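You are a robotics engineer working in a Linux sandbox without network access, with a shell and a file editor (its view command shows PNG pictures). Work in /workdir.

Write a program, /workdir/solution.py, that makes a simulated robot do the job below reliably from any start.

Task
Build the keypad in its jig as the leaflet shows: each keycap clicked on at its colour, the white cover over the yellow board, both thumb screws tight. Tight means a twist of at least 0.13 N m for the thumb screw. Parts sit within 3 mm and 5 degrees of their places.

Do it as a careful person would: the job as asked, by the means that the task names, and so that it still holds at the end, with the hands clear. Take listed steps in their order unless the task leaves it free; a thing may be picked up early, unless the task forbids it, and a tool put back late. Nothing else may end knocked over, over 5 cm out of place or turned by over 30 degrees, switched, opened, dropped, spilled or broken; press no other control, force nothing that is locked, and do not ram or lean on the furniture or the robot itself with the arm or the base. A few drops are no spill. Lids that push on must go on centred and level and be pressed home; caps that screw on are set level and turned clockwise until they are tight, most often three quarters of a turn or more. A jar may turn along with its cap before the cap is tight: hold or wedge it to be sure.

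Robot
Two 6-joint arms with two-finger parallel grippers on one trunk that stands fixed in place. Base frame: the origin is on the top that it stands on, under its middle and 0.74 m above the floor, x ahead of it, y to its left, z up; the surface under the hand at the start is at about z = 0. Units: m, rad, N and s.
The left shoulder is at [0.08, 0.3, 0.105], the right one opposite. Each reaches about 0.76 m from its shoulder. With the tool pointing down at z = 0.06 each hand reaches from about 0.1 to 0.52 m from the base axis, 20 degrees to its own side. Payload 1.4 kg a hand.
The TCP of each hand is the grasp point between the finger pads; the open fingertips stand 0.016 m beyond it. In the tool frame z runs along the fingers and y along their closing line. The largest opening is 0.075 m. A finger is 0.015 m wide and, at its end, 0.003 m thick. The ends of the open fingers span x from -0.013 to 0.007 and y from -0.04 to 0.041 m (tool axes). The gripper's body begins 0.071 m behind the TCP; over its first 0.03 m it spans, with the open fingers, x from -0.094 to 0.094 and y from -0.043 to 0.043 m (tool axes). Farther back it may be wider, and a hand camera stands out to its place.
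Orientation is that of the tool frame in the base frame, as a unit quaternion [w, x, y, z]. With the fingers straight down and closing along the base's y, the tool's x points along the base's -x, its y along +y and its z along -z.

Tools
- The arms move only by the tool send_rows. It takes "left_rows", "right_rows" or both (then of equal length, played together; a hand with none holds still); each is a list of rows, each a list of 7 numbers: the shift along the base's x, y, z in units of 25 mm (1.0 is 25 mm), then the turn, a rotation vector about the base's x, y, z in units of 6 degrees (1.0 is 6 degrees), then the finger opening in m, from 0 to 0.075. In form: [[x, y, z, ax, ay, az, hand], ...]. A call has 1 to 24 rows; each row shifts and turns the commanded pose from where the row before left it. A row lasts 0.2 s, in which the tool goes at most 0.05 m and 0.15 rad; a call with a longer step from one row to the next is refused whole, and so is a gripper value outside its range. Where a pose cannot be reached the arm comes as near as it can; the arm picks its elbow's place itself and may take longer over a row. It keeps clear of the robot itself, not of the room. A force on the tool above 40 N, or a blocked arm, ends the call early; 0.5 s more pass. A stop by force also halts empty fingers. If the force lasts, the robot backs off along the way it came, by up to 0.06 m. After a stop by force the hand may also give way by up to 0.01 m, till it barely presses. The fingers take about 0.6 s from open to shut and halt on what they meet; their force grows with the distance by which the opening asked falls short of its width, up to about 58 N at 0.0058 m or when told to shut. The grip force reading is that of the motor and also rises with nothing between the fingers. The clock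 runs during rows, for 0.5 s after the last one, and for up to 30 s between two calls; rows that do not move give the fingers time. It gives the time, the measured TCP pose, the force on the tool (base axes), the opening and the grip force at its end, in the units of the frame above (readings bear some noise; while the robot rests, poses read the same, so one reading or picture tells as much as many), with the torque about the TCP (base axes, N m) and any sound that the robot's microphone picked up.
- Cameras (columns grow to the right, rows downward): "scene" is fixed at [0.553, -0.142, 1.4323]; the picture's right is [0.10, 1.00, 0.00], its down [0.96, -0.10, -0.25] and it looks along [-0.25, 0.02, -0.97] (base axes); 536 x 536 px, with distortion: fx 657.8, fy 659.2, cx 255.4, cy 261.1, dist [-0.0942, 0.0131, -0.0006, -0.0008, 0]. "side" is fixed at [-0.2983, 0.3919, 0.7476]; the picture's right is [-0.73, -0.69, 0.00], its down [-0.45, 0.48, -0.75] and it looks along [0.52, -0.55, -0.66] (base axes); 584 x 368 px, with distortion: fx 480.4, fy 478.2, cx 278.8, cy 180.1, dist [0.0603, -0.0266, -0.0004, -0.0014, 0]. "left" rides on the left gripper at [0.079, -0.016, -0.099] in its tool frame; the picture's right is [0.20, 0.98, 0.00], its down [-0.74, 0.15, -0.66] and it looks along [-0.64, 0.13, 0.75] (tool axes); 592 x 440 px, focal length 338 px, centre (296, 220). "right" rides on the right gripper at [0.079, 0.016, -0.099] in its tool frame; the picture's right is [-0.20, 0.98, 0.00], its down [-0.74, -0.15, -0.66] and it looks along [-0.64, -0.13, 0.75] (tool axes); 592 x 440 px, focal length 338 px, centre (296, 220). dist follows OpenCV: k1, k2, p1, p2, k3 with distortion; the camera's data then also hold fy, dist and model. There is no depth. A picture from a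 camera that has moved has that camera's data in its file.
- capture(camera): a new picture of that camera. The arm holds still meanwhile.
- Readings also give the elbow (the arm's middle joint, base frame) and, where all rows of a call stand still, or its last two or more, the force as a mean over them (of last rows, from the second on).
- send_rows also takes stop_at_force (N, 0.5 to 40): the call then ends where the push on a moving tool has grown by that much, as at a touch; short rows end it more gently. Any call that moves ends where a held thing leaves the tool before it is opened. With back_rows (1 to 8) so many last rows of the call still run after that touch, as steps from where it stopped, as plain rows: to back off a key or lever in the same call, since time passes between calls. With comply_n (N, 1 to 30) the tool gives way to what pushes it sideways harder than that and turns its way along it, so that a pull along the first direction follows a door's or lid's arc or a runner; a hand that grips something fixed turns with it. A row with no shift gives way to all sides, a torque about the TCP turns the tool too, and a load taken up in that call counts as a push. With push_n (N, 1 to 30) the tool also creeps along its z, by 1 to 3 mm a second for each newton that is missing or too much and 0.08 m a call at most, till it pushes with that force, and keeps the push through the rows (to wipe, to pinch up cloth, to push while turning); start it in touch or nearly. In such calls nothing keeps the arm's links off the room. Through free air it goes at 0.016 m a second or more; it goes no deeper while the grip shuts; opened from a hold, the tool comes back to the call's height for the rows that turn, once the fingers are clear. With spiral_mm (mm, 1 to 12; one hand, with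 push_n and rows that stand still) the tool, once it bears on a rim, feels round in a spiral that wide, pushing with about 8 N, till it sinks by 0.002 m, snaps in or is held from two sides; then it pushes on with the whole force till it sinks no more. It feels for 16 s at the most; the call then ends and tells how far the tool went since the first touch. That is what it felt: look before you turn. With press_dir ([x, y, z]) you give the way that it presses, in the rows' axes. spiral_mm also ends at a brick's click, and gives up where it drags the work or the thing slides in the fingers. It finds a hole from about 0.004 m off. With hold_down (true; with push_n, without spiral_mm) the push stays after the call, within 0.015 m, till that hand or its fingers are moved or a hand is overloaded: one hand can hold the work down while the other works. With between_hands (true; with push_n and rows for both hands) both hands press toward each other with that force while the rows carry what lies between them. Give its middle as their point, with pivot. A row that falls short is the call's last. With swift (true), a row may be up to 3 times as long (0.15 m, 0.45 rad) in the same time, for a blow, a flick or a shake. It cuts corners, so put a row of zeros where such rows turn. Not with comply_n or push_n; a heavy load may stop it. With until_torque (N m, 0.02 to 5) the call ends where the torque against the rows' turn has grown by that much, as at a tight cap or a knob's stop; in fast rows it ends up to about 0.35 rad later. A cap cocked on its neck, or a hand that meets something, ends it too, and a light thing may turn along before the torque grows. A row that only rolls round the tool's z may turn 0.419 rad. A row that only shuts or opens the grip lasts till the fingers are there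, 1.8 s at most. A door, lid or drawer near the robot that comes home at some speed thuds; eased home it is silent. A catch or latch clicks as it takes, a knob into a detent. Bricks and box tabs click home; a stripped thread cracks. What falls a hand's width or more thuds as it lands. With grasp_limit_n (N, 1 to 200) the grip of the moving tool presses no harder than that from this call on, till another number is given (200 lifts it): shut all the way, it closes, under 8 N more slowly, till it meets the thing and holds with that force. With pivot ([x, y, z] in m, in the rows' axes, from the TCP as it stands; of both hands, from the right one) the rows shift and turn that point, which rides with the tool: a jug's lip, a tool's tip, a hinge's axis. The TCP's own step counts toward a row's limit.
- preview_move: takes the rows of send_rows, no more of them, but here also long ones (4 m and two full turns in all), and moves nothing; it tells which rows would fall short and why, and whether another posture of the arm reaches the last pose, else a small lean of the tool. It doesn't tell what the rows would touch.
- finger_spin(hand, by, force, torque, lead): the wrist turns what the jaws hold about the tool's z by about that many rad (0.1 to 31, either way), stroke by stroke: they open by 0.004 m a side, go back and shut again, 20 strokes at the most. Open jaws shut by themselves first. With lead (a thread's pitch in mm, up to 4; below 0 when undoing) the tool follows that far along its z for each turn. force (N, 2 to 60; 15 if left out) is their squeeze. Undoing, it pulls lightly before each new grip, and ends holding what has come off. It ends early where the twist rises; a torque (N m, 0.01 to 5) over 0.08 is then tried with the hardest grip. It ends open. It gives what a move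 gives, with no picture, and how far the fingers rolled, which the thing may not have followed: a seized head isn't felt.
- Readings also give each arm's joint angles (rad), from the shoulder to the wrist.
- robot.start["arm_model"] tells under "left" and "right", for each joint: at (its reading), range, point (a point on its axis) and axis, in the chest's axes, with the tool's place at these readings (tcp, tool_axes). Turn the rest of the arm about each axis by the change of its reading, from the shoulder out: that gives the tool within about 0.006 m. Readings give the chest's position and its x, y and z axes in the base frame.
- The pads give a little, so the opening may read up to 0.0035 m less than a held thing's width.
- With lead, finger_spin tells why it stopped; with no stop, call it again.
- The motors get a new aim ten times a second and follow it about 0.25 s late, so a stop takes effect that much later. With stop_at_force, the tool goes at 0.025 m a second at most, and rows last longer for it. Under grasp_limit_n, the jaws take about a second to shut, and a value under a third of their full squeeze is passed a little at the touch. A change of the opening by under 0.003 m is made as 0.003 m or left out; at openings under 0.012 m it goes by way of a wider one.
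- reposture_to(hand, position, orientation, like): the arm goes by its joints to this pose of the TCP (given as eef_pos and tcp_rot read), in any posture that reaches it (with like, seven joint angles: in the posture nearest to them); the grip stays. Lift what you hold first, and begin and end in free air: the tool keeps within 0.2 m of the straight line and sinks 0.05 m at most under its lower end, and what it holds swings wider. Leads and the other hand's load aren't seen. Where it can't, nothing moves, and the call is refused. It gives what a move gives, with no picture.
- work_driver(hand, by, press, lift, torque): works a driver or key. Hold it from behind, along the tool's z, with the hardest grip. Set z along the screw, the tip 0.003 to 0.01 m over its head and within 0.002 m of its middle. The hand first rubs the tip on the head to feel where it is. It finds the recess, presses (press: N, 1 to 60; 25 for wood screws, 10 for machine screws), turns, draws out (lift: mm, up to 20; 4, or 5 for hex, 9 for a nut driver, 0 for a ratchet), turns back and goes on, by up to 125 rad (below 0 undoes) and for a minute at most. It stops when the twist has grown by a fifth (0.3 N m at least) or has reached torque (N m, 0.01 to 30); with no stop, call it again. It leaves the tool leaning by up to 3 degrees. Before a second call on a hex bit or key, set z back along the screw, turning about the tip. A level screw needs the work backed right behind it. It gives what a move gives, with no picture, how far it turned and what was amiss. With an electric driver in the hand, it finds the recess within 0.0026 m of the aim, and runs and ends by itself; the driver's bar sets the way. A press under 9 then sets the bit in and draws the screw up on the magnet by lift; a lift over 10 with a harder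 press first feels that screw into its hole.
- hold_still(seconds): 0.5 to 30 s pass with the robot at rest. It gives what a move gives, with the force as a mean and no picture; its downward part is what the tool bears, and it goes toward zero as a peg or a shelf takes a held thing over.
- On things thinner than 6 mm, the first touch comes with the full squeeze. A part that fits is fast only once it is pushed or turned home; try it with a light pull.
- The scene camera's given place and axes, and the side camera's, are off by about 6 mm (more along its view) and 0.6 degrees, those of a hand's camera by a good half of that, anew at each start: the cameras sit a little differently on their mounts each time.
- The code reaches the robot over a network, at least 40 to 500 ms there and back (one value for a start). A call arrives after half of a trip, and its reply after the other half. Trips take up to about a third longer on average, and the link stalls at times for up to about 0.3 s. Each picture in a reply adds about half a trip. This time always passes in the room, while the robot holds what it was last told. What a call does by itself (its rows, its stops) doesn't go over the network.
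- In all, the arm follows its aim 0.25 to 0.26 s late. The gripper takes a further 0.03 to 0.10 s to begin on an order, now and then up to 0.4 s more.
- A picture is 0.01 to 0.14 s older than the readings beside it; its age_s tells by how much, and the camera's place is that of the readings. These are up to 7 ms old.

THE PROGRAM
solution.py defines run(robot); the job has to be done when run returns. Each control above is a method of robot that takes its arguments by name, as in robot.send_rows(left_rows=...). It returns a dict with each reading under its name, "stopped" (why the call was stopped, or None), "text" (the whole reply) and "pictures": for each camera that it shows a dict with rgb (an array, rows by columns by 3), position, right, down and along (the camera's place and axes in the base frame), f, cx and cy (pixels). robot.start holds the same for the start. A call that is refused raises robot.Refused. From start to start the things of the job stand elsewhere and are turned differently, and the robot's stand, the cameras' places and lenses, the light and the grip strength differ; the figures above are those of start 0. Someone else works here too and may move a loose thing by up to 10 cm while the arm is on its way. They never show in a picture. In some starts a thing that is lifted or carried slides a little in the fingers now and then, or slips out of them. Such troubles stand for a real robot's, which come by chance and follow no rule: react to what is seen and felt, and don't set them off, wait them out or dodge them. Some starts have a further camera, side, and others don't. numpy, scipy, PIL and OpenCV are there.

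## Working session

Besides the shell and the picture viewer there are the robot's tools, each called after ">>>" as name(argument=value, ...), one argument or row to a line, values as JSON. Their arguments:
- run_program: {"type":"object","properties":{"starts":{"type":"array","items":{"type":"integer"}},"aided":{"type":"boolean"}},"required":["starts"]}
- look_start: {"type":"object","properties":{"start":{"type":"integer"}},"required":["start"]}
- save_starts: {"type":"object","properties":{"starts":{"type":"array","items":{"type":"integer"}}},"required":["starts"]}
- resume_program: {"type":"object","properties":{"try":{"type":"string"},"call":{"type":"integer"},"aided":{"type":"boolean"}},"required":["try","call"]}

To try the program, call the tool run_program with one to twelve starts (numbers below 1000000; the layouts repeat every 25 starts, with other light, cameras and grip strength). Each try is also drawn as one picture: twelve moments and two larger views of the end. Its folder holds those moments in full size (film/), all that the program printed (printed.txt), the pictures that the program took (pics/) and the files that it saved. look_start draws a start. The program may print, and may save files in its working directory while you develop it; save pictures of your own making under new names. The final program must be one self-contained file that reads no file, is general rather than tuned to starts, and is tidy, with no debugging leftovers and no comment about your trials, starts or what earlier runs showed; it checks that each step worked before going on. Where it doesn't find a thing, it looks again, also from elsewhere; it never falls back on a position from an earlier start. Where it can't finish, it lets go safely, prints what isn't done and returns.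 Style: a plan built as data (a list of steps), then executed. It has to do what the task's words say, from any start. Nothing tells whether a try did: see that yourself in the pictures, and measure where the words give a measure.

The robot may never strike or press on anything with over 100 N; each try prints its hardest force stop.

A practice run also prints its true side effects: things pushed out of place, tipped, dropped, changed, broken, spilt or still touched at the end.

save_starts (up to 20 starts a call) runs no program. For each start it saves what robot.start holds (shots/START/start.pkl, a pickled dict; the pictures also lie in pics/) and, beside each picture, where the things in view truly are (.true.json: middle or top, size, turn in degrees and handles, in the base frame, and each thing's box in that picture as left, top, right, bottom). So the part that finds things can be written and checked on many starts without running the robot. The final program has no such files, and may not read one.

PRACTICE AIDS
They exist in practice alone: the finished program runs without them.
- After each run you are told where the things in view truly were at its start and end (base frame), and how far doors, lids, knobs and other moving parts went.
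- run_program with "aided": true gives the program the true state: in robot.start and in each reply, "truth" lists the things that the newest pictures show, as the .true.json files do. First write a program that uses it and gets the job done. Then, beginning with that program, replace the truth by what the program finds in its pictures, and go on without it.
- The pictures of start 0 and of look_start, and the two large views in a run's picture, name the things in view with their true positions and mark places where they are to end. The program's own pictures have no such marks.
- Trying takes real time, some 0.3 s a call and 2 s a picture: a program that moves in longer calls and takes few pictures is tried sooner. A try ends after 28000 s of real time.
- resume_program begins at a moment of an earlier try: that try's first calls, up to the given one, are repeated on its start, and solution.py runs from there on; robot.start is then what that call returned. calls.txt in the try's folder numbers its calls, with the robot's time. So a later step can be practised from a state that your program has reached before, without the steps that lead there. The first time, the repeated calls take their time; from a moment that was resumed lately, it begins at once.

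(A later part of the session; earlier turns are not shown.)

```bash
cd /workdir; ls -la . src dev runs; wc -l src/*.py dev/*.py
```

```text
.:
total 88
drwxr-xr-x 10 agent agent  4096 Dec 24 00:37 .
drwxr-xr-x 22 root  root   4096 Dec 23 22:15 ..
drwxr-xr-x  2 agent agent  4096 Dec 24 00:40 __pycache__
drwxr-xr-x  2 agent agent  4096 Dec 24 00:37 ck
drwxr-xr-x  2 agent agent  4096 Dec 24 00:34 dev
drwxr-xr-x  2 agent agent  4096 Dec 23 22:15 pics
drwxr-xr-x 13 agent agent  4096 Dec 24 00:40 runs
drwxr-xr-x 27 agent agent  4096 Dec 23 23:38 shots
-rw-r--r--  1 agent agent 42146 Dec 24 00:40 solution.py
drwxr-xr-x  2 agent agent  4096 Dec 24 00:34 src
drwxr-xr-x  3 agent agent  4096 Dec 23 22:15 start0

dev:
total 48
drwxr-xr-x  2 agent agent 4096 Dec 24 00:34 .
drwxr-xr-x 10 agent agent 4096 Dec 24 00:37 ..
-rw-r--r--  1 agent agent 2031 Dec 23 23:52 ba.py
-rw-r--r--  1 agent agent 1044 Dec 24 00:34 base.py
-rw-r--r--  1 agent agent 3347 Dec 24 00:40 debug.py
-rw-r--r--  1 agent agent  627 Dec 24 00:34 dm.py
-rw-r--r--  1 agent agent 1633 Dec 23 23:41 expl_head.py
-rw-r--r--  1 agent agent 1520 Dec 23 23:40 kin0.py
-rwxr-xr-x  1 agent agent  167 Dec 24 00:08 mk.sh
-rw-r--r--  1 agent agent 3310 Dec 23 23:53 models.py
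-rw-r--r--  1 agent agent  871 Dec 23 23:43 mont.py
-rw-r--r--  1 agent agent  626 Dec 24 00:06 ortho.py

runs:
total 52
drwxr-xr-x 13 agent agent 4096 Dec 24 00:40 .
drwxr-xr-x 10 agent agent 4096 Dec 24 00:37 ..
drwxr-xr-x  3 agent agent 4096 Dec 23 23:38 003_start3
drwxr-xr-x  4 agent agent 4096 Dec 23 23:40 004_start0
drwxr-xr-x  4 agent agent 4096 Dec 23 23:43 005_start0
drwxr-xr-x  4 agent agent 4096 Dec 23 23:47 006_start0
drwxr-xr-x  4 agent agent 4096 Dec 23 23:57 007_start0
drwxr-xr-x  4 agent agent 4096 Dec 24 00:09 008_start2
drwxr-xr-x  4 agent agent 4096 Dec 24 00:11 009_start2
drwxr-xr-x  4 agent agent 4096 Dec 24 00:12 010_start2
drwxr-xr-x  5 agent agent 4096 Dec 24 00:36 011_start2
drwxr-xr-x  5 agent agent 4096 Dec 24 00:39 012_start2
drwxr-xr-x  5 agent agent 4096 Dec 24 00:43 013_start2

src:
total 60
drwxr-xr-x  2 agent agent 4096 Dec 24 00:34 .
drwxr-xr-x 10 agent agent 4096 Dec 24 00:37 ..
-rw-r--r--  1 agent agent  184 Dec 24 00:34 00_head.py
-rw-r--r--  1 agent agent 1871 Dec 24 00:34 10_geometry.py
-rw-r--r--  1 agent agent 4241 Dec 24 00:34 20_shapes.py
-rw-r--r--  1 agent agent 8898 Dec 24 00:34 30_vision.py
-rw-r--r--  1 agent agent 2643 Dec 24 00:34 40_kinematics.py
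-rw-r--r--  1 agent agent 3654 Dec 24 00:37 50_parts.py
-rw-r--r--  1 agent agent 6863 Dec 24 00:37 60_arm.py
-rw-r--r--  1 agent agent 5287 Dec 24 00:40 70_world.py
    8 src/00_head.py
   83 src/10_geometry.py
   76 src/20_shapes.py
  164 src/30_vision.py
   55 src/40_kinematics.py
   97 src/50_parts.py
  145 src/60_arm.py
  118 src/70_world.py
   35 dev/ba.py
   19 dev/base.py
   67 dev/debug.py
   11 dev/dm.py
   28 dev/expl_head.py
   28 dev/kin0.py
   50 dev/models.py
   16 dev/mont.py
   11 dev/ortho.py
 1011 total
```

```bash
cd /workdir; cat src/00_head.py src/10_geometry.py src/20_shapes.py src/30_vision.py
```

```text
from dataclasses import dataclass

import cv2
import numpy as np
from scipy.linalg import block_diag
from scipy.spatial import ConvexHull
from scipy.spatial.transform import Rotation

# ---------------------------------------------------------------- geometry

MM = 0.001
UP = np.array([0.0, 0.0, 1.0])
norm = np.linalg.norm


def unit(v):
    return v / norm(v, axis=-1, keepdims=True)


def turn(vector):
    return Rotation.from_rotvec(vector).as_matrix()


def turn_of(matrix):
    return Rotation.from_matrix(matrix).as_rotvec()


def pose(position=(0, 0, 0), rotation=None):
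    T = np.eye(4)
    T[:3, 3] = position
    if rotation is not None:
        T[:3, :3] = rotation
    return T


def flat(x, y, yaw=0.0, z=0.0):
    """The pose of something that lies level."""
    return pose((x, y, z), turn(UP * yaw))


def inverse(T):
    return pose(-T[:3, :3].T @ T[:3, 3], T[:3, :3].T)


def apply(T, points):
    return np.asarray(points) @ T[:3, :3].T + T[:3, 3]


def heading(T):
    return np.arctan2(T[1, 0], T[0, 0])


def tilt(T):
    return np.arccos(np.clip(T[2, 2], -1, 1))


def wrap(angle):
    return (angle + np.pi) % (2 * np.pi) - np.pi


def nudged(T, step):
    """T shifted and turned about its own origin by a six-vector in the parent's axes."""
    return pose(T[:3, 3] + step[:3], turn(step[3:]) @ T[:3, :3])


def difference(A, B):
    """The six-vector that nudges B into A."""
    return np.r_[A[:3, 3] - B[:3, 3], turn_of(A[:3, :3] @ B[:3, :3].T)]


def shifted(T, offset):
    return pose(T[:3, 3] + offset, T[:3, :3])


def doubt(across, up, tilting, turning):
    """The standard deviations of a pose, from mm and degrees."""
    return np.r_[np.array([across, across, up]) * MM, np.radians([tilting, tilting, turning])]


def both(rotation):
    """A rotation that acts on six-vectors."""
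    return np.kron(np.eye(2), rotation)


def lever(offset):
    """What a nudge of a body does at a point of it that lies so far away."""
    matrix = np.eye(6)
    matrix[:3, 3:] = np.cross(offset, np.eye(3))
    return matrix


# ---------------------------------------------------------------- shapes

COLOURS = dict(
    wood=(195, 160, 132), plate=(125, 125, 125), guide=(55, 85, 145), stop=(180, 48, 42),
    case=(72, 72, 76), floor=(55, 55, 59), brass=(170, 125, 35), hole=(45, 38, 32),
    yellow=(210, 162, 20), white=(222, 218, 212), steel=(135, 130, 126), stem=(205, 198, 182),
    red=(190, 50, 45), green=(48, 135, 65), blue=(48, 85, 175), orange=(222, 115, 38),
    black=(40, 38, 38), mint=(60, 160, 90), finger=(48, 45, 42))
PALETTE = np.array(list(COLOURS.values()), float)
MATERIAL = {name: i for i, name in enumerate(COLOURS)}


def box(x, y, length, width, low, high, corner=0.0):
    """The corners of an upright block, with its vertical edges rounded."""
    steps = np.radians([0, 45, 90] if corner else [45])
    outline = [(x + sx * (length / 2 - corner + corner * np.cos(a)), y + sy * (width / 2 - corner + corner * np.sin(a)))
               for sx in (-1, 1) for sy in (-1, 1) for a in steps]
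    return np.array([(u, v, z) for u, v in outline for z in (low, high)])


def lathe(x, y, *rings, sides=20):
    """The corners of an upright round body, from its (diameter, height) rings."""
    angles = np.arange(sides) * 2 * np.pi / sides
    return np.array([(x + d / 2 * np.cos(a), y + d / 2 * np.sin(a), z) for d, z in rings for a in angles])


class Shape:
    """Convex solids, given as (corners in mm, material), with sample points along their edges."""

    def __init__(self, solids, spacing=2.5):
        solids = self.solids = list(solids)
        self.planes, self.balls, self.materials = [], [], []
        self.corners = np.vstack([corners for corners, _ in solids]) * MM
        self.radius = norm(self.corners, axis=1).max()
        ends, share, normals, first = [], [], [], 0
        for corners, material in solids:
            hull = ConvexHull(corners * MM)
            middle = corners.mean(0) * MM
            self.planes.append(np.unique(hull.equations.round(7), axis=0))
            self.balls.append((middle, norm(corners * MM - middle, axis=1).max()))
            self.materials.append(MATERIAL[material])
            thin = np.ptp(corners[:, 2]) < 0.3
            for face, others in enumerate(hull.neighbors):
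                for k, other in enumerate(others):
                    a, b = hull.equations[face, :3], hull.equations[other, :3]
                    if other < face or a @ b > 0.9999 or (thin and max(a[2], b[2]) < 0.9):
                        continue
                    i, j = np.delete(hull.simplices[face], k)
                    count = max(1, round(norm(corners[i] - corners[j]) / spacing))
                    for t in (np.arange(count) + 0.5) / count:
                        ends.append((first + i, first + j))
                        share.append(t)
                        normals.append((a, b))
            first += len(corners)
        self.ends, self.share, self.normals = np.array(ends), np.array(share)[:, None], np.array(normals)
        a, b = self.corners[self.ends[:, 0]], self.corners[self.ends[:, 1]]
        self.points, self.tangents = a + (b - a) * self.share, unit(b - a)
        self.sharp = (self.normals[:, 0] * self.normals[:, 1]).sum(1) < 0.6

    def cast(self, eye, rays):
        """Distance, material (-1 for none) and normal of what each unit ray meets first."""
        depth, material, normal = np.full(len(rays), np.inf), np.full(len(rays), -1), np.tile(UP, (len(rays), 1))
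        for planes, (middle, radius), paint in zip(self.planes, self.balls, self.materials):
            near = np.flatnonzero((middle - eye) @ (middle - eye) - (rays @ (middle - eye)) ** 2 <= radius ** 2)
            if not len(near):
                continue
            slope = rays[near] @ planes[:, :3].T
            reach = -(planes[:, :3] @ eye + planes[:, 3]) / np.where(slope == 0, 1e-12, slope)
            entry = np.where(slope < 0, reach, -np.inf)
            face, enter = entry.argmax(1), entry.max(1)
            hit = (enter < np.where(slope < 0, np.inf, reach).min(1)) & (enter > 0) & (enter < depth[near])
            near = near[hit]
            depth[near], material[near], normal[near] = enter[hit], paint, planes[face[hit], :3]
        return depth, material, normal


# ---------------------------------------------------------------- pictures

OPPONENT = np.array([[0.17, 0.22, 0.11], [0.8, -0.8, 0.0], [0.35, 0.35, -0.7]])


def tone(rgb):
    """Brightness and two hues; differences of it do not depend on the light's strength or cast."""
    return np.log(rgb + 14.0) @ OPPONENT.T


def likeness(seen, expected):
    return 2 * (seen * expected).sum(-1) / ((seen ** 2).sum(-1) + (expected ** 2).sum(-1) + 1e-9)


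class View:
    """A picture with its lens and its camera's pose."""

    def __init__(self, picture):
        self.rgb = np.asarray(picture["rgb"], np.float32)
        axes = np.array([picture["right"], picture["down"], picture["along"]], float).T
        self.T = pose(picture["position"], Rotation.from_matrix(axes).as_matrix())
        self.focal = np.array([picture["f"], picture.get("fy", picture["f"])])
        self.centre = np.array([picture["cx"], picture["cy"]]) - 0.5
        self.dist = np.array(picture.get("dist", np.zeros(5)), float)
        self.free = np.zeros(self.rgb.shape[:2], np.uint8)
        self.free[3:-3, 3:-3] = 1

    def pixels(self, points):
        """Where points, given in the camera's axes, show."""
        xy = np.clip(points[..., :2] / np.maximum(points[..., 2:], 1e-3), -9, 9)
        if self.dist.any():
            k1, k2, p1, p2, k3 = self.dist
            x, y, r2 = xy[..., 0], xy[..., 1], np.minimum((xy ** 2).sum(-1), 2.5)
            gain = 1 + r2 * (k1 + r2 * (k2 + r2 * k3))
            xy = np.stack([x * gain + 2 * p1 * x * y + p2 * (r2 + 2 * x * x),
                           y * gain + p1 * (r2 + 2 * y * y) + 2 * p2 * x * y], -1)
        return xy * self.focal + self.centre

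    def shows(self, pixels):
        u, v = np.moveaxis(np.rint(pixels).astype(int), -1, 0)
        return self.free[np.clip(v, 0, self.free.shape[0] - 1), np.clip(u, 0, self.free.shape[1] - 1)] > 0

    def sample(self, pixels):
        grid = pixels.reshape(len(pixels), -1, 2).astype(np.float32)
        colours = cv2.remap(self.rgb, grid, None, cv2.INTER_LINEAR, borderMode=cv2.BORDER_REPLICATE)
        return colours.reshape(pixels.shape[:-1] + (3,))


def render(scene, rays):
    """Depth and tone along rays, in a scene of (shape, pose in the camera's axes) on the table."""
    depth, colour = np.full(len(rays), np.inf), np.tile(PALETTE[MATERIAL["wood"]], (len(rays), 1))
    for shape, T in scene:
        near = np.flatnonzero(norm(np.cross(rays, T[:3, 3]), axis=1) <= shape.radius)
        if len(near):
            far, material, normal = shape.cast(inverse(T)[:3, 3], rays[near] @ T[:3, :3])
            first = far < depth[near]
            depth[near[first]] = far[first]
            colour[near[first]] = PALETTE[material[first]] * (0.62 + 0.38 * normal[first, 2:].clip(0))
    return depth, tone(colour)


class Outline:
    """The edges that a shape at a pose (in the camera's axes) should show, with their changes of colour."""

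    def __init__(self, view, shape, T, others=(), gap=1.5, most=600):
        self.view, eye = view, inverse(T)[:3, 3]
        facing = ((eye - shape.points)[:, None] * shape.normals).sum(-1) > 0
        seen = apply(T, shape.points)
        index = np.flatnonzero(((facing[:, 0] != facing[:, 1]) | (facing.all(1) & shape.sharp))
                               & (seen[:, 2] > 0.02) & view.shows(view.pixels(seen)))
        index = index[np.random.default_rng(0).permutation(len(index))[:3 * most]]
        rays, far = unit(seen[index]), norm(seen[index], axis=1)
        across = np.cross(rays, shape.tangents[index] @ T[:3, :3].T)
        side = across / (norm(across, axis=1, keepdims=True) + 1e-9) * gap / view.focal[0]
        depth, tones = render([(shape, T), *others], np.vstack([rays, unit(rays + side), unit(rays - side)]))
        (own, *beside), (_, one, other) = np.split(depth, 3), np.split(tones, 3)
        keep = np.flatnonzero((own > far - 0.0004) & (np.minimum(*beside) > far - 0.012)
                              & (norm(one - other, axis=1) > 0.12) & (norm(across, axis=1) > 0.25))[:most]
        self.index, self.change = index[keep], (one - other)[keep]
        self.points, self.tangents = shape.points[self.index], shape.tangents[self.index]
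        self.side = (side * far[:, None])[keep] @ T[:3, :3]

    def project(self, T):
        """The pixels of the edge points and the normals of the edges there."""
        at, ahead, beside = (self.view.pixels(apply(T, self.points + d)) for d in (0, self.tangents * 1e-4, self.side))
        normal = unit((ahead - at)[:, ::-1] * [1, -1] + 1e-12)
        return at, normal * np.sign(((beside - at) * normal).sum(1))[:, None]

    def search(self, T, reach):
        """For each point: how far along its normal the picture has such an edge, and how alike that is."""
        at, normal = self.project(T)
        steps, rows = np.arange(-reach - 2, reach + 3), np.arange(len(at))
        line = at[:, None] + steps[:, None] * normal[:, None]
        along = (normal[:, ::-1] * [1, -1])[:, None]
        profile = sum(self.view.sample(line + k * along) for k in (-0.8, 0.8)) / 2
        ahead, behind = (profile[:, 3:-1] + profile[:, 4:]) / 2, (profile[:, 1:-3] + profile[:, :-4]) / 2
        alike = likeness(tone(ahead) - tone(behind), self.change[:, None])
        weights = (self.change @ OPPONENT)[:, None] / ((ahead + behind) / 2 + 14)
        slope = profile[:, 2:] - profile[:, :-2]
        before, here, after = ((s * weights).sum(-1) for s in (slope[:, :-2], slope[:, 1:-1], slope[:, 2:]))
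        alike *= (here >= before) & (here > after) & (here > 0) & self.view.shows(line[:, 2:-2])
        best = (alike * np.exp(-0.5 * (steps[2:-2] / reach) ** 2)).argmax(1)
        before, here, after = before[rows, best], here[rows, best], after[rows, best]
        offset = steps[2:-2][best] + np.clip(0.5 * (before - after) / np.minimum(before - 2 * here + after, -1e-9), -1, 1)
        return at, normal, offset, np.where(alike[rows, best] > 0.3, alike[rows, best], 0)

    def gradient(self, T, normal):
        """How a nudge of the pose moves each point along its normal, in pixels."""
        points = apply(T, self.points)
        pull = normal * self.view.focal / points[:, 2:]
        pull = np.c_[pull, -(pull * points[:, :2]).sum(1) / points[:, 2]]
        return np.c_[pull, np.cross(points - T[:3, 3], pull)]


@dataclass
class Fit:
    T: np.ndarray
    information: np.ndarray
    score: float = 0.0
    count: int = 0


def fit(view, shape, T, prior, others=(), reaches=(8, 5, 3, 2, 2), expected=None):
    """Refine a shape's pose in the camera's axes; the score is the share of its edges that are found."""
    expected = T if expected is None else expected
    for n, reach in enumerate(reaches):
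        if n in (0, len(reaches) - 2):
            outline = Outline(view, shape, T, others)
        if len(outline.points) < 8:
            return Fit(T, np.zeros((6, 6)))
        _, normal, offset, alike = outline.search(T, reach)
        J, step = outline.gradient(T, normal), np.zeros(6)
        trust = alike * np.minimum(norm(outline.change, axis=1) / 0.5, 1) * min(1.0, 150 / len(alike)) / 0.6 ** 2
        for scale in (reach / 1.5, reach / 2.5, reach / 3.5, reach / 3.5):
            weight = trust / (1 + ((offset - J @ step) / scale) ** 2) ** 2
            information = J.T @ (J * weight[:, None])
            step = np.linalg.solve(information + prior, J.T @ (weight * offset) + prior @ difference(expected, T))
        T = nudged(T, step)
    found = (alike > 0) & (abs(offset - J @ step) < 1.0)
    strength = np.minimum(norm(outline.change, axis=1), 0.6)
    return Fit(T, information, float(strength @ found / strength.sum()), int(found.sum()))


def best_shifts(view, shape, T, reach, others=()):
    """Slide the shape's outline over the picture: the pose where it matches best, and how well."""
    outline = Outline(view, shape, T, others, gap=2.0, most=160)
    if len(outline.points) < 8:
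        return T, 0.0
    if not hasattr(view, "tones"):
        view.tones = tone(cv2.GaussianBlur(view.rgb, (0, 0), 1.2)).astype(np.float32)
    at, normal = outline.project(T)
    steps = np.arange(-reach, reach + 1, 2.0)
    shifts = np.stack(np.meshgrid(steps, steps), -1).reshape(-1, 2)
    grid = (at[:, None] + shifts).astype(np.float32)
    one, other = (cv2.remap(view.tones, grid + np.float32(k * normal[:, None]), None, cv2.INTER_LINEAR,
                            borderMode=cv2.BORDER_REPLICATE) for k in (2.5, -2.5))
    alike = likeness(one - other, outline.change[:, None].astype(np.float32)).clip(0) ** 2
    score = np.where(view.shows(grid), alike, 0.1).mean(0)
    best = (score * (1 - 0.15 * (shifts ** 2).sum(1) / reach ** 2)).argmax()
    middle = apply(T, outline.points).mean(0)
    goal = middle + np.r_[shifts[best] / view.focal * middle[2], 0]
    return pose(rotation=turn(np.cross(unit(middle), unit(goal)))) @ T, float(score[best])
```

```bash
cd /workdir; cat src/40_kinematics.py src/50_parts.py src/60_arm.py
```

```text
# ---------------------------------------------------------------- arm kinematics

SIDES = dict(left=1, right=-1)
AXES = np.eye(3)[[2, 1, 1, 1, 0, 2]]
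LINKS = np.array([(0.02, 0, 0), (0, 0, 0.264), (-0.06, 0, 0.245), (0, 0, 0.074), (0, 0, 0), (0.044, 0, 0.1663)])
LIMITS = np.array([(-2.58, 2.58), (-1.53, 2.05), (0.3, 3.05), (-1.535, 1.535), (-1.53, 1.53), (-2.059, 2.059)])
FOREARM, KINK = np.hypot(*LINKS[2, ::2]), np.arctan2(*LINKS[2, ::2])
DOWN = np.diag([-1.0, 1.0, -1.0])


def shoulder(side):
    return np.array([0.06, 0.3 * SIDES[side], 0.105])


def link_frames(side, joints, flaws=None):
    """The poses at the six joints and, last, of the tool; each can have a small flaw, in its own axes."""
    frames, T = [], pose(shoulder(side))
    for n, rotation in enumerate(turn(AXES * joints[:, None])):
        frames.append(T if flaws is None else T @ flaws[n])
        T = frames[-1] @ pose(rotation @ LINKS[n], rotation)
    return frames + [T if flaws is None else T @ flaws[6]]


def posture_of(side, T):
    """A tool pose as swing, radius of the wrist, height of the tool, pitch, sideways lean and roll."""
    x, y, _ = apply(T, -LINKS[5]) - shoulder(side)
    radius = np.hypot(x, y)
    out, across = (x * T[0, :3] + y * T[1, :3]) / radius, (x * T[1, :3] - y * T[0, :3]) / radius
    return np.array([np.arctan2(y, x), radius, T[2, 3], np.arctan2(out[2], T[2, 2]) % (2 * np.pi),
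                     -np.arcsin(np.clip(across[2], -1, 1)), np.arctan2(across[0], across[1])])


def pose_of(side, posture):
    swing, radius, height, pitch, lean, roll = posture
    rotation = Rotation.from_euler("ZYX", (swing, pitch, lean)).as_matrix() @ turn(UP * roll)
    x, y, _ = shoulder(side) + radius * np.array([np.cos(swing), np.sin(swing), 0]) + rotation @ LINKS[5]
    return pose((x, y, height), rotation)


def joints_for(side, T):
    """The joint angles that put the tool at T; where it is too far, the elbow is past its limit."""
    swing, radius, height, pitch, lean, roll = posture_of(side, T)
    r = radius - LINKS[0, 0] - LINKS[3, 2] * np.sin(pitch)
    z = height - T[2, :3] @ LINKS[5] - shoulder(side)[2] - LINKS[3, 2] * np.cos(pitch)
    upper = LINKS[1, 2]
    bend = np.arccos(np.clip((r * r + z * z - upper ** 2 - FOREARM ** 2) / (2 * upper * FOREARM), -1, 1))
    lift = np.arctan2(r, z) - np.arctan2(FOREARM * np.sin(bend), upper + FOREARM * np.cos(bend))
    return np.array([swing, lift, bend - KINK, pitch - lift - bend + KINK, lean, roll])


def slack(joints):
    """How far the joints are from their nearest limit, in rad."""
    return min((joints - LIMITS[:, 0]).min(), (LIMITS[:, 1] - joints).min())


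# ---------------------------------------------------------------- the parts, in mm, with +x toward the cable gland

KEY_COLOURS = ("red", "green", "blue", "orange", "black")
KEYS = [(colour, -74 + 32 * n, y) for n, colour in enumerate(KEY_COLOURS) for y in (-12.5, 12.5)]
ENDS = (-1, 1)


def guide(middle, length, face, top, across=False):
    """A chamfered block of the jig, whose inner face is that far from the jig's middle."""
    profile = [(0, 8), (0, top - 2), (2.6, top), (9.8, top), (9.8, 8)]
    corners = np.array([(middle + end * length / 2, face + np.sign(face) * u, z) for end in ENDS for u, z in profile])
    return corners[:, [1, 0, 2]] if across else corners


def mark(x, y, diameter, z, sides=20):
    return lathe(x, y, (diameter, z), (diameter, z + 0.02), sides=sides), "hole"


def jig_solids():
    yield box(0, 0, 300, 99.6, 0, 8), "plate"
    yield guide(0, 49.8, -123, 17.6, across=True), "stop"
    for end in ENDS:
        yield guide(18 * end, 13.8, 123, 15.8, across=True), "guide"
        for side in ENDS:
            yield guide(95.2 * end, 29.8, 28.9 * side, 15.8), "guide"


def case_solids():
    yield box(0, 0, 244, 56, 0, 2.5, 4), "floor"
    yield box(128.5, 0, 13, 11, 2, 12), "steel"
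    for end in ENDS:
        yield box(0, 26.5 * end, 238, 3, 0, 12), "case"
        yield box(120.5 * end, 0, 3, 50, 0, 12), "case"
        yield box(116.5 * end, 0, 4.3, 47.6, 2, 17), "case"
        yield lathe(106 * end, 0, (12, 2), (12, 30.4)), "case"
        yield lathe(106 * end, 0, (12, 30.4), (12, 30.5)), "brass"
        yield mark(106 * end, 0, 5.2, 30.5, 12)
        for x in (-88, 0, 88):
            yield lathe(x, 14.5 * end, (8.8, 2), (8.8, 18), sides=16), "case"


def board_solids():
    yield box(0, 0, 190, 46, 0, 1.6), "yellow"
    yield box(76, 2.9, 8.8, 26, 1.6, 11.4), "mint"
    for end in ENDS:
        yield mark(88 * end, -14.1, 4.0, 1.6, 12)
    for colour, x, y in KEYS:
        yield box(x, y, 21.2, 18, 1.6, 1.62, 1.5), colour
        yield box(x, y, 11.9, 11.9, 1.6, 5.35), "black"
        yield box(x, y, 11.9, 11.9, 5.35, 5.4), "steel"
        yield lathe(x, y, (4, 5.4), (4, 8.9), (2.5, 10.4), sides=8), "stem"


def cover_solids():
    yield box(0, 0, 244, 56, 0, 23, 4), "white"
    for end in ENDS:
        yield mark(106 * end, 0, 6.7, 23, 12)
    for colour, x, y in KEYS:
        yield mark(x, y, 16.7, 23)
    for colour, x, y in KEYS[::2]:
        yield box(x, 0, 21.8, 3, 23, 23.02), colour


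def cap_solids(colour):
    yield lathe(0, 0, (15, 0), (15, 14.5), (14.2, 15.6), (12.5, 16), sides=28), colour


def screw_solids():
    yield lathe(0, 0, (6, 0), (6, 14), sides=12), "steel"
    yield lathe(0, 0, (18, 14), (18, 26), sides=28), "steel"


def finger_solids(width):
    sections = [(5, -5.2, 0.3, 3.25, 16.2), (6, -26, 0.4, 6.9, -10), (6, -62, 4, 25.6, -55), (6, -90, 4, 33, -66)]
    for side in ENDS:
        rings = [[(x, side * (width / 2 + y), z) for x, y in ((near, gap), (near, back), (far, gap), (far, gap + 1.5))]
                 for near, far, gap, back, z in sections]
        for ring, following in zip(rings, rings[1:]):
            yield np.array(ring + following), "finger"


@dataclass(eq=False)
class Kind:
    name: str
    shape: Shape
    width: float = 0.0
    round: bool = False


JIG = Kind("jig", Shape(jig_solids()))
CASE = Kind("case", Shape(case_solids()), 0.056)
BOARD = Kind("board", Shape(board_solids()), 0.046)
COVER = Kind("cover", Shape(cover_solids()), 0.056)
SCREW = Kind("screw", Shape(screw_solids(), 1.0), 0.018, True)
CAPS = {colour: Kind(colour + " cap", Shape(cap_solids(colour), 1.0), 0.015, True) for colour in KEY_COLOURS}


# ---------------------------------------------------------------- the cameras and the arms

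STICTION = np.array([2.0, 3.5, 4.0, 4.5, 6.0, 7.0]) * 0.001
OPEN = 0.075


class FixedCamera:
    """A camera on a stand, whose true pose is a little off the given one."""

    def __init__(self, robot, name):
        self.robot, self.name, self.error = robot, name, np.zeros((1, 6))
        self.given, self.mount, self.doubt = View(robot.start["pictures"][name]).T, np.eye(4), doubt(6, 10, 0.6, 0.6)

    def frames(self, joints):
        return [self.given @ nudged(np.eye(4), self.error[0])]

    def correct(self, step):
        self.error += step.reshape(-1, 6)

    def capture(self):
        view = View(self.robot.capture(camera=self.name)["pictures"][self.name])
        view.eye, view.joints = self, None
        return view


class Arm:
    """One arm. Its poses are true ones: the readings, corrected by the flaws that the pictures reveal."""

    # Flaws at the base, at five joints, at the tool, and a last one that wanders as the arm moves.
    doubt = (np.array([(7, 7, 5, 1.1, 1.1, 1.6)] + [(0.3, 0.3, 0.3, 0.3, 1.5, 0.3)] * 3 + [
        (0.3, 0.3, 0.3, 1.5, 0.3, 0.3), (0.3, 0.3, 0.3, 0.3, 0.3, 1.5), (0.7, 0.7, 0.7, 0.25, 0.25, 0.25),
        (0.7, 0.7, 0.7, 0.2, 0.2, 0.2)]) * doubt(1, 1, 1, 1)).ravel()

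    def __init__(self, robot, side):
        self.robot, self.side, self.error, self.held = robot, side, np.zeros((8, 6)), None
        self.note(robot.start)
        self.aim, self.opening, self.last_seen = self.joints.copy(), min(self.width, OPEN), self.joints
        self.mount = inverse(self.reading) @ View(robot.start["pictures"][side]).T

    def note(self, reply):
        w, *xyz = reply[self.side + "_tcp_rot"]
        self.reading = pose(reply[self.side + "_eef_pos"], Rotation.from_quat([*xyz, w]).as_matrix())
        self.joints = joints_for(self.side, self.reading)
        self.width, self.force = reply[self.side + "_width"], np.array(reply[self.side + "_ft_force"])
        self.reply = reply

    def frames(self, joints):
        flaws = [pose(shift, rotation) for shift, rotation in zip(self.error[:, :3], turn(self.error[:, 3:]))]
        frames = link_frames(self.side, joints, flaws)
        return frames + [frames[-1] @ flaws[-1]]

    def correct(self, step):
        self.error += step.reshape(-1, 6)

    @property
    def T(self):
        return self.frames(self.joints)[-1]

    def joints_at(self, T):
        """The joint readings at which the tool truly is at T."""
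        nominal = T
        for _ in range(4):
            joints = joints_for(self.side, nominal)
            nominal = nudged(link_frames(self.side, joints)[-1], difference(T, self.frames(joints)[-1]))
        return joints_for(self.side, nominal)

    def calibrate(self, picture):
        """Find from the open fingers where the camera truly sits; tells how well they matched."""
        view, fingers, given = View(picture), Shape(finger_solids(self.width / MM), 1.0), inverse(self.mount)
        view.free[300:] = 0
        rough = pose(best_shifts(view, fingers, given, 30)[0][:3, 3], given[:3, :3])
        found = fit(view, fingers, rough, np.diag(doubt(5, 5, 0.25, 0.25) ** -2), (), (12, 10, 8, 6, 4, 3, 2), given)
        if found.score > 0.7:
            self.mount = inverse(found.T)
        return found.score

    def capture(self):
        return self.view_of(self.robot.capture(camera=self.side)["pictures"][self.side])

    def view_of(self, picture):
        """The picture as a view in which the hand itself is masked."""
        view = View(picture)
        view.eye, view.joints, hand = self, self.joints, np.zeros_like(view.free)
        solids = [corners for corners, _ in finger_solids(self.width / MM)] + [box(-40, 0, 100, 150, -90, -63)]
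        for corners in solids:
            outline = cv2.convexHull(view.pixels(apply(inverse(self.mount), corners * MM)).round().astype(np.int32))
            cv2.fillConvexPoly(hand, outline, 1)
        view.free[cv2.dilate(hand, np.ones((7, 7), np.uint8)) > 0] = 0
        return view

    def play(self, poses, still=1, **options):
        """Send the commanded pose through these nominal poses; tells why it stopped early, if it did."""
        last, rows = link_frames(self.side, self.aim)[-1], []
        for T in poses:
            step = difference(T, last)
            rows.append([*(step[:3] / 0.025), *(np.degrees(step[3:]) / 6), self.opening])
            last = T
        rows += [[0.0] * 6 + [self.opening]] * still
        for first in range(0, len(rows), 24):
            self.note(self.robot.send_rows(**{self.side + "_rows": rows[first:first + 24]}, **options))
            if self.reply["stopped"]:
                self.aim = self.joints
                return self.reply["stopped"]
        self.aim = joints_for(self.side, last)

    def command(self, joints):
        """What to command so that friction leaves the joints there."""
        way, lag = joints - self.joints, self.aim - self.joints
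        sign = np.sign(way)
        needed = np.where(abs(way) > 0.02, STICTION, np.clip(sign * lag, 0.6 * STICTION, 2 * STICTION))
        return np.where(abs(way) > 0.25 * STICTION, joints + sign * needed, self.aim + way)

    def move(self, T, speed=1.0, straight=True, **options):
        """Go to T through free air."""
        before = self.joints
        start, goal = (link_frames(self.side, q)[-1] for q in (self.aim, self.command(self.joints_at(T))))
        stopped = self.play(path(self.side, start, goal, speed, straight), **options)
        moved = self.joints - before
        bias = (self.aim - self.joints - STICTION * np.sign(moved)) * (abs(moved) > 0.015)
        self.aim = self.aim - bias + np.clip(0.7 * bias, -STICTION, STICTION)
        return stopped

    def settle(self, T, points=((0, 0, 0.016),), within=0.0006, tries=3):
        """Correct until these points of the tool are where T puts them."""
        for _ in range(tries):
            if norm(apply(self.T, points) - apply(T, points), axis=1).max() < within:
                break
            self.move(T)


def path(side, start, goal, speed=1.0, straight=True):
    """Poses from start to goal, a row apart, easing in and out: on a line, or swinging with the arm."""
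    step, a, b = difference(goal, start), posture_of(side, start), posture_of(side, goal)

    def at(share):
        return nudged(start, step * share) if straight else pose_of(side, a + (b - a) * share)

    probes = [at(share) for share in np.linspace(0, 1, 7)]
    pieces = np.array([difference(B, A) for A, B in zip(probes, probes[1:])])
    rows = 6 * max(norm(pieces[:, :3], axis=1).max() / 0.045, norm(pieces[:, 3:], axis=1).max() / 0.14) / speed
    pace = np.ones(max(1, int(np.ceil(rows))) + (rows > 1))
    pace[[0, -1]] = 0.5
    return [at(share) for share in np.cumsum(pace) / pace.sum()]
```

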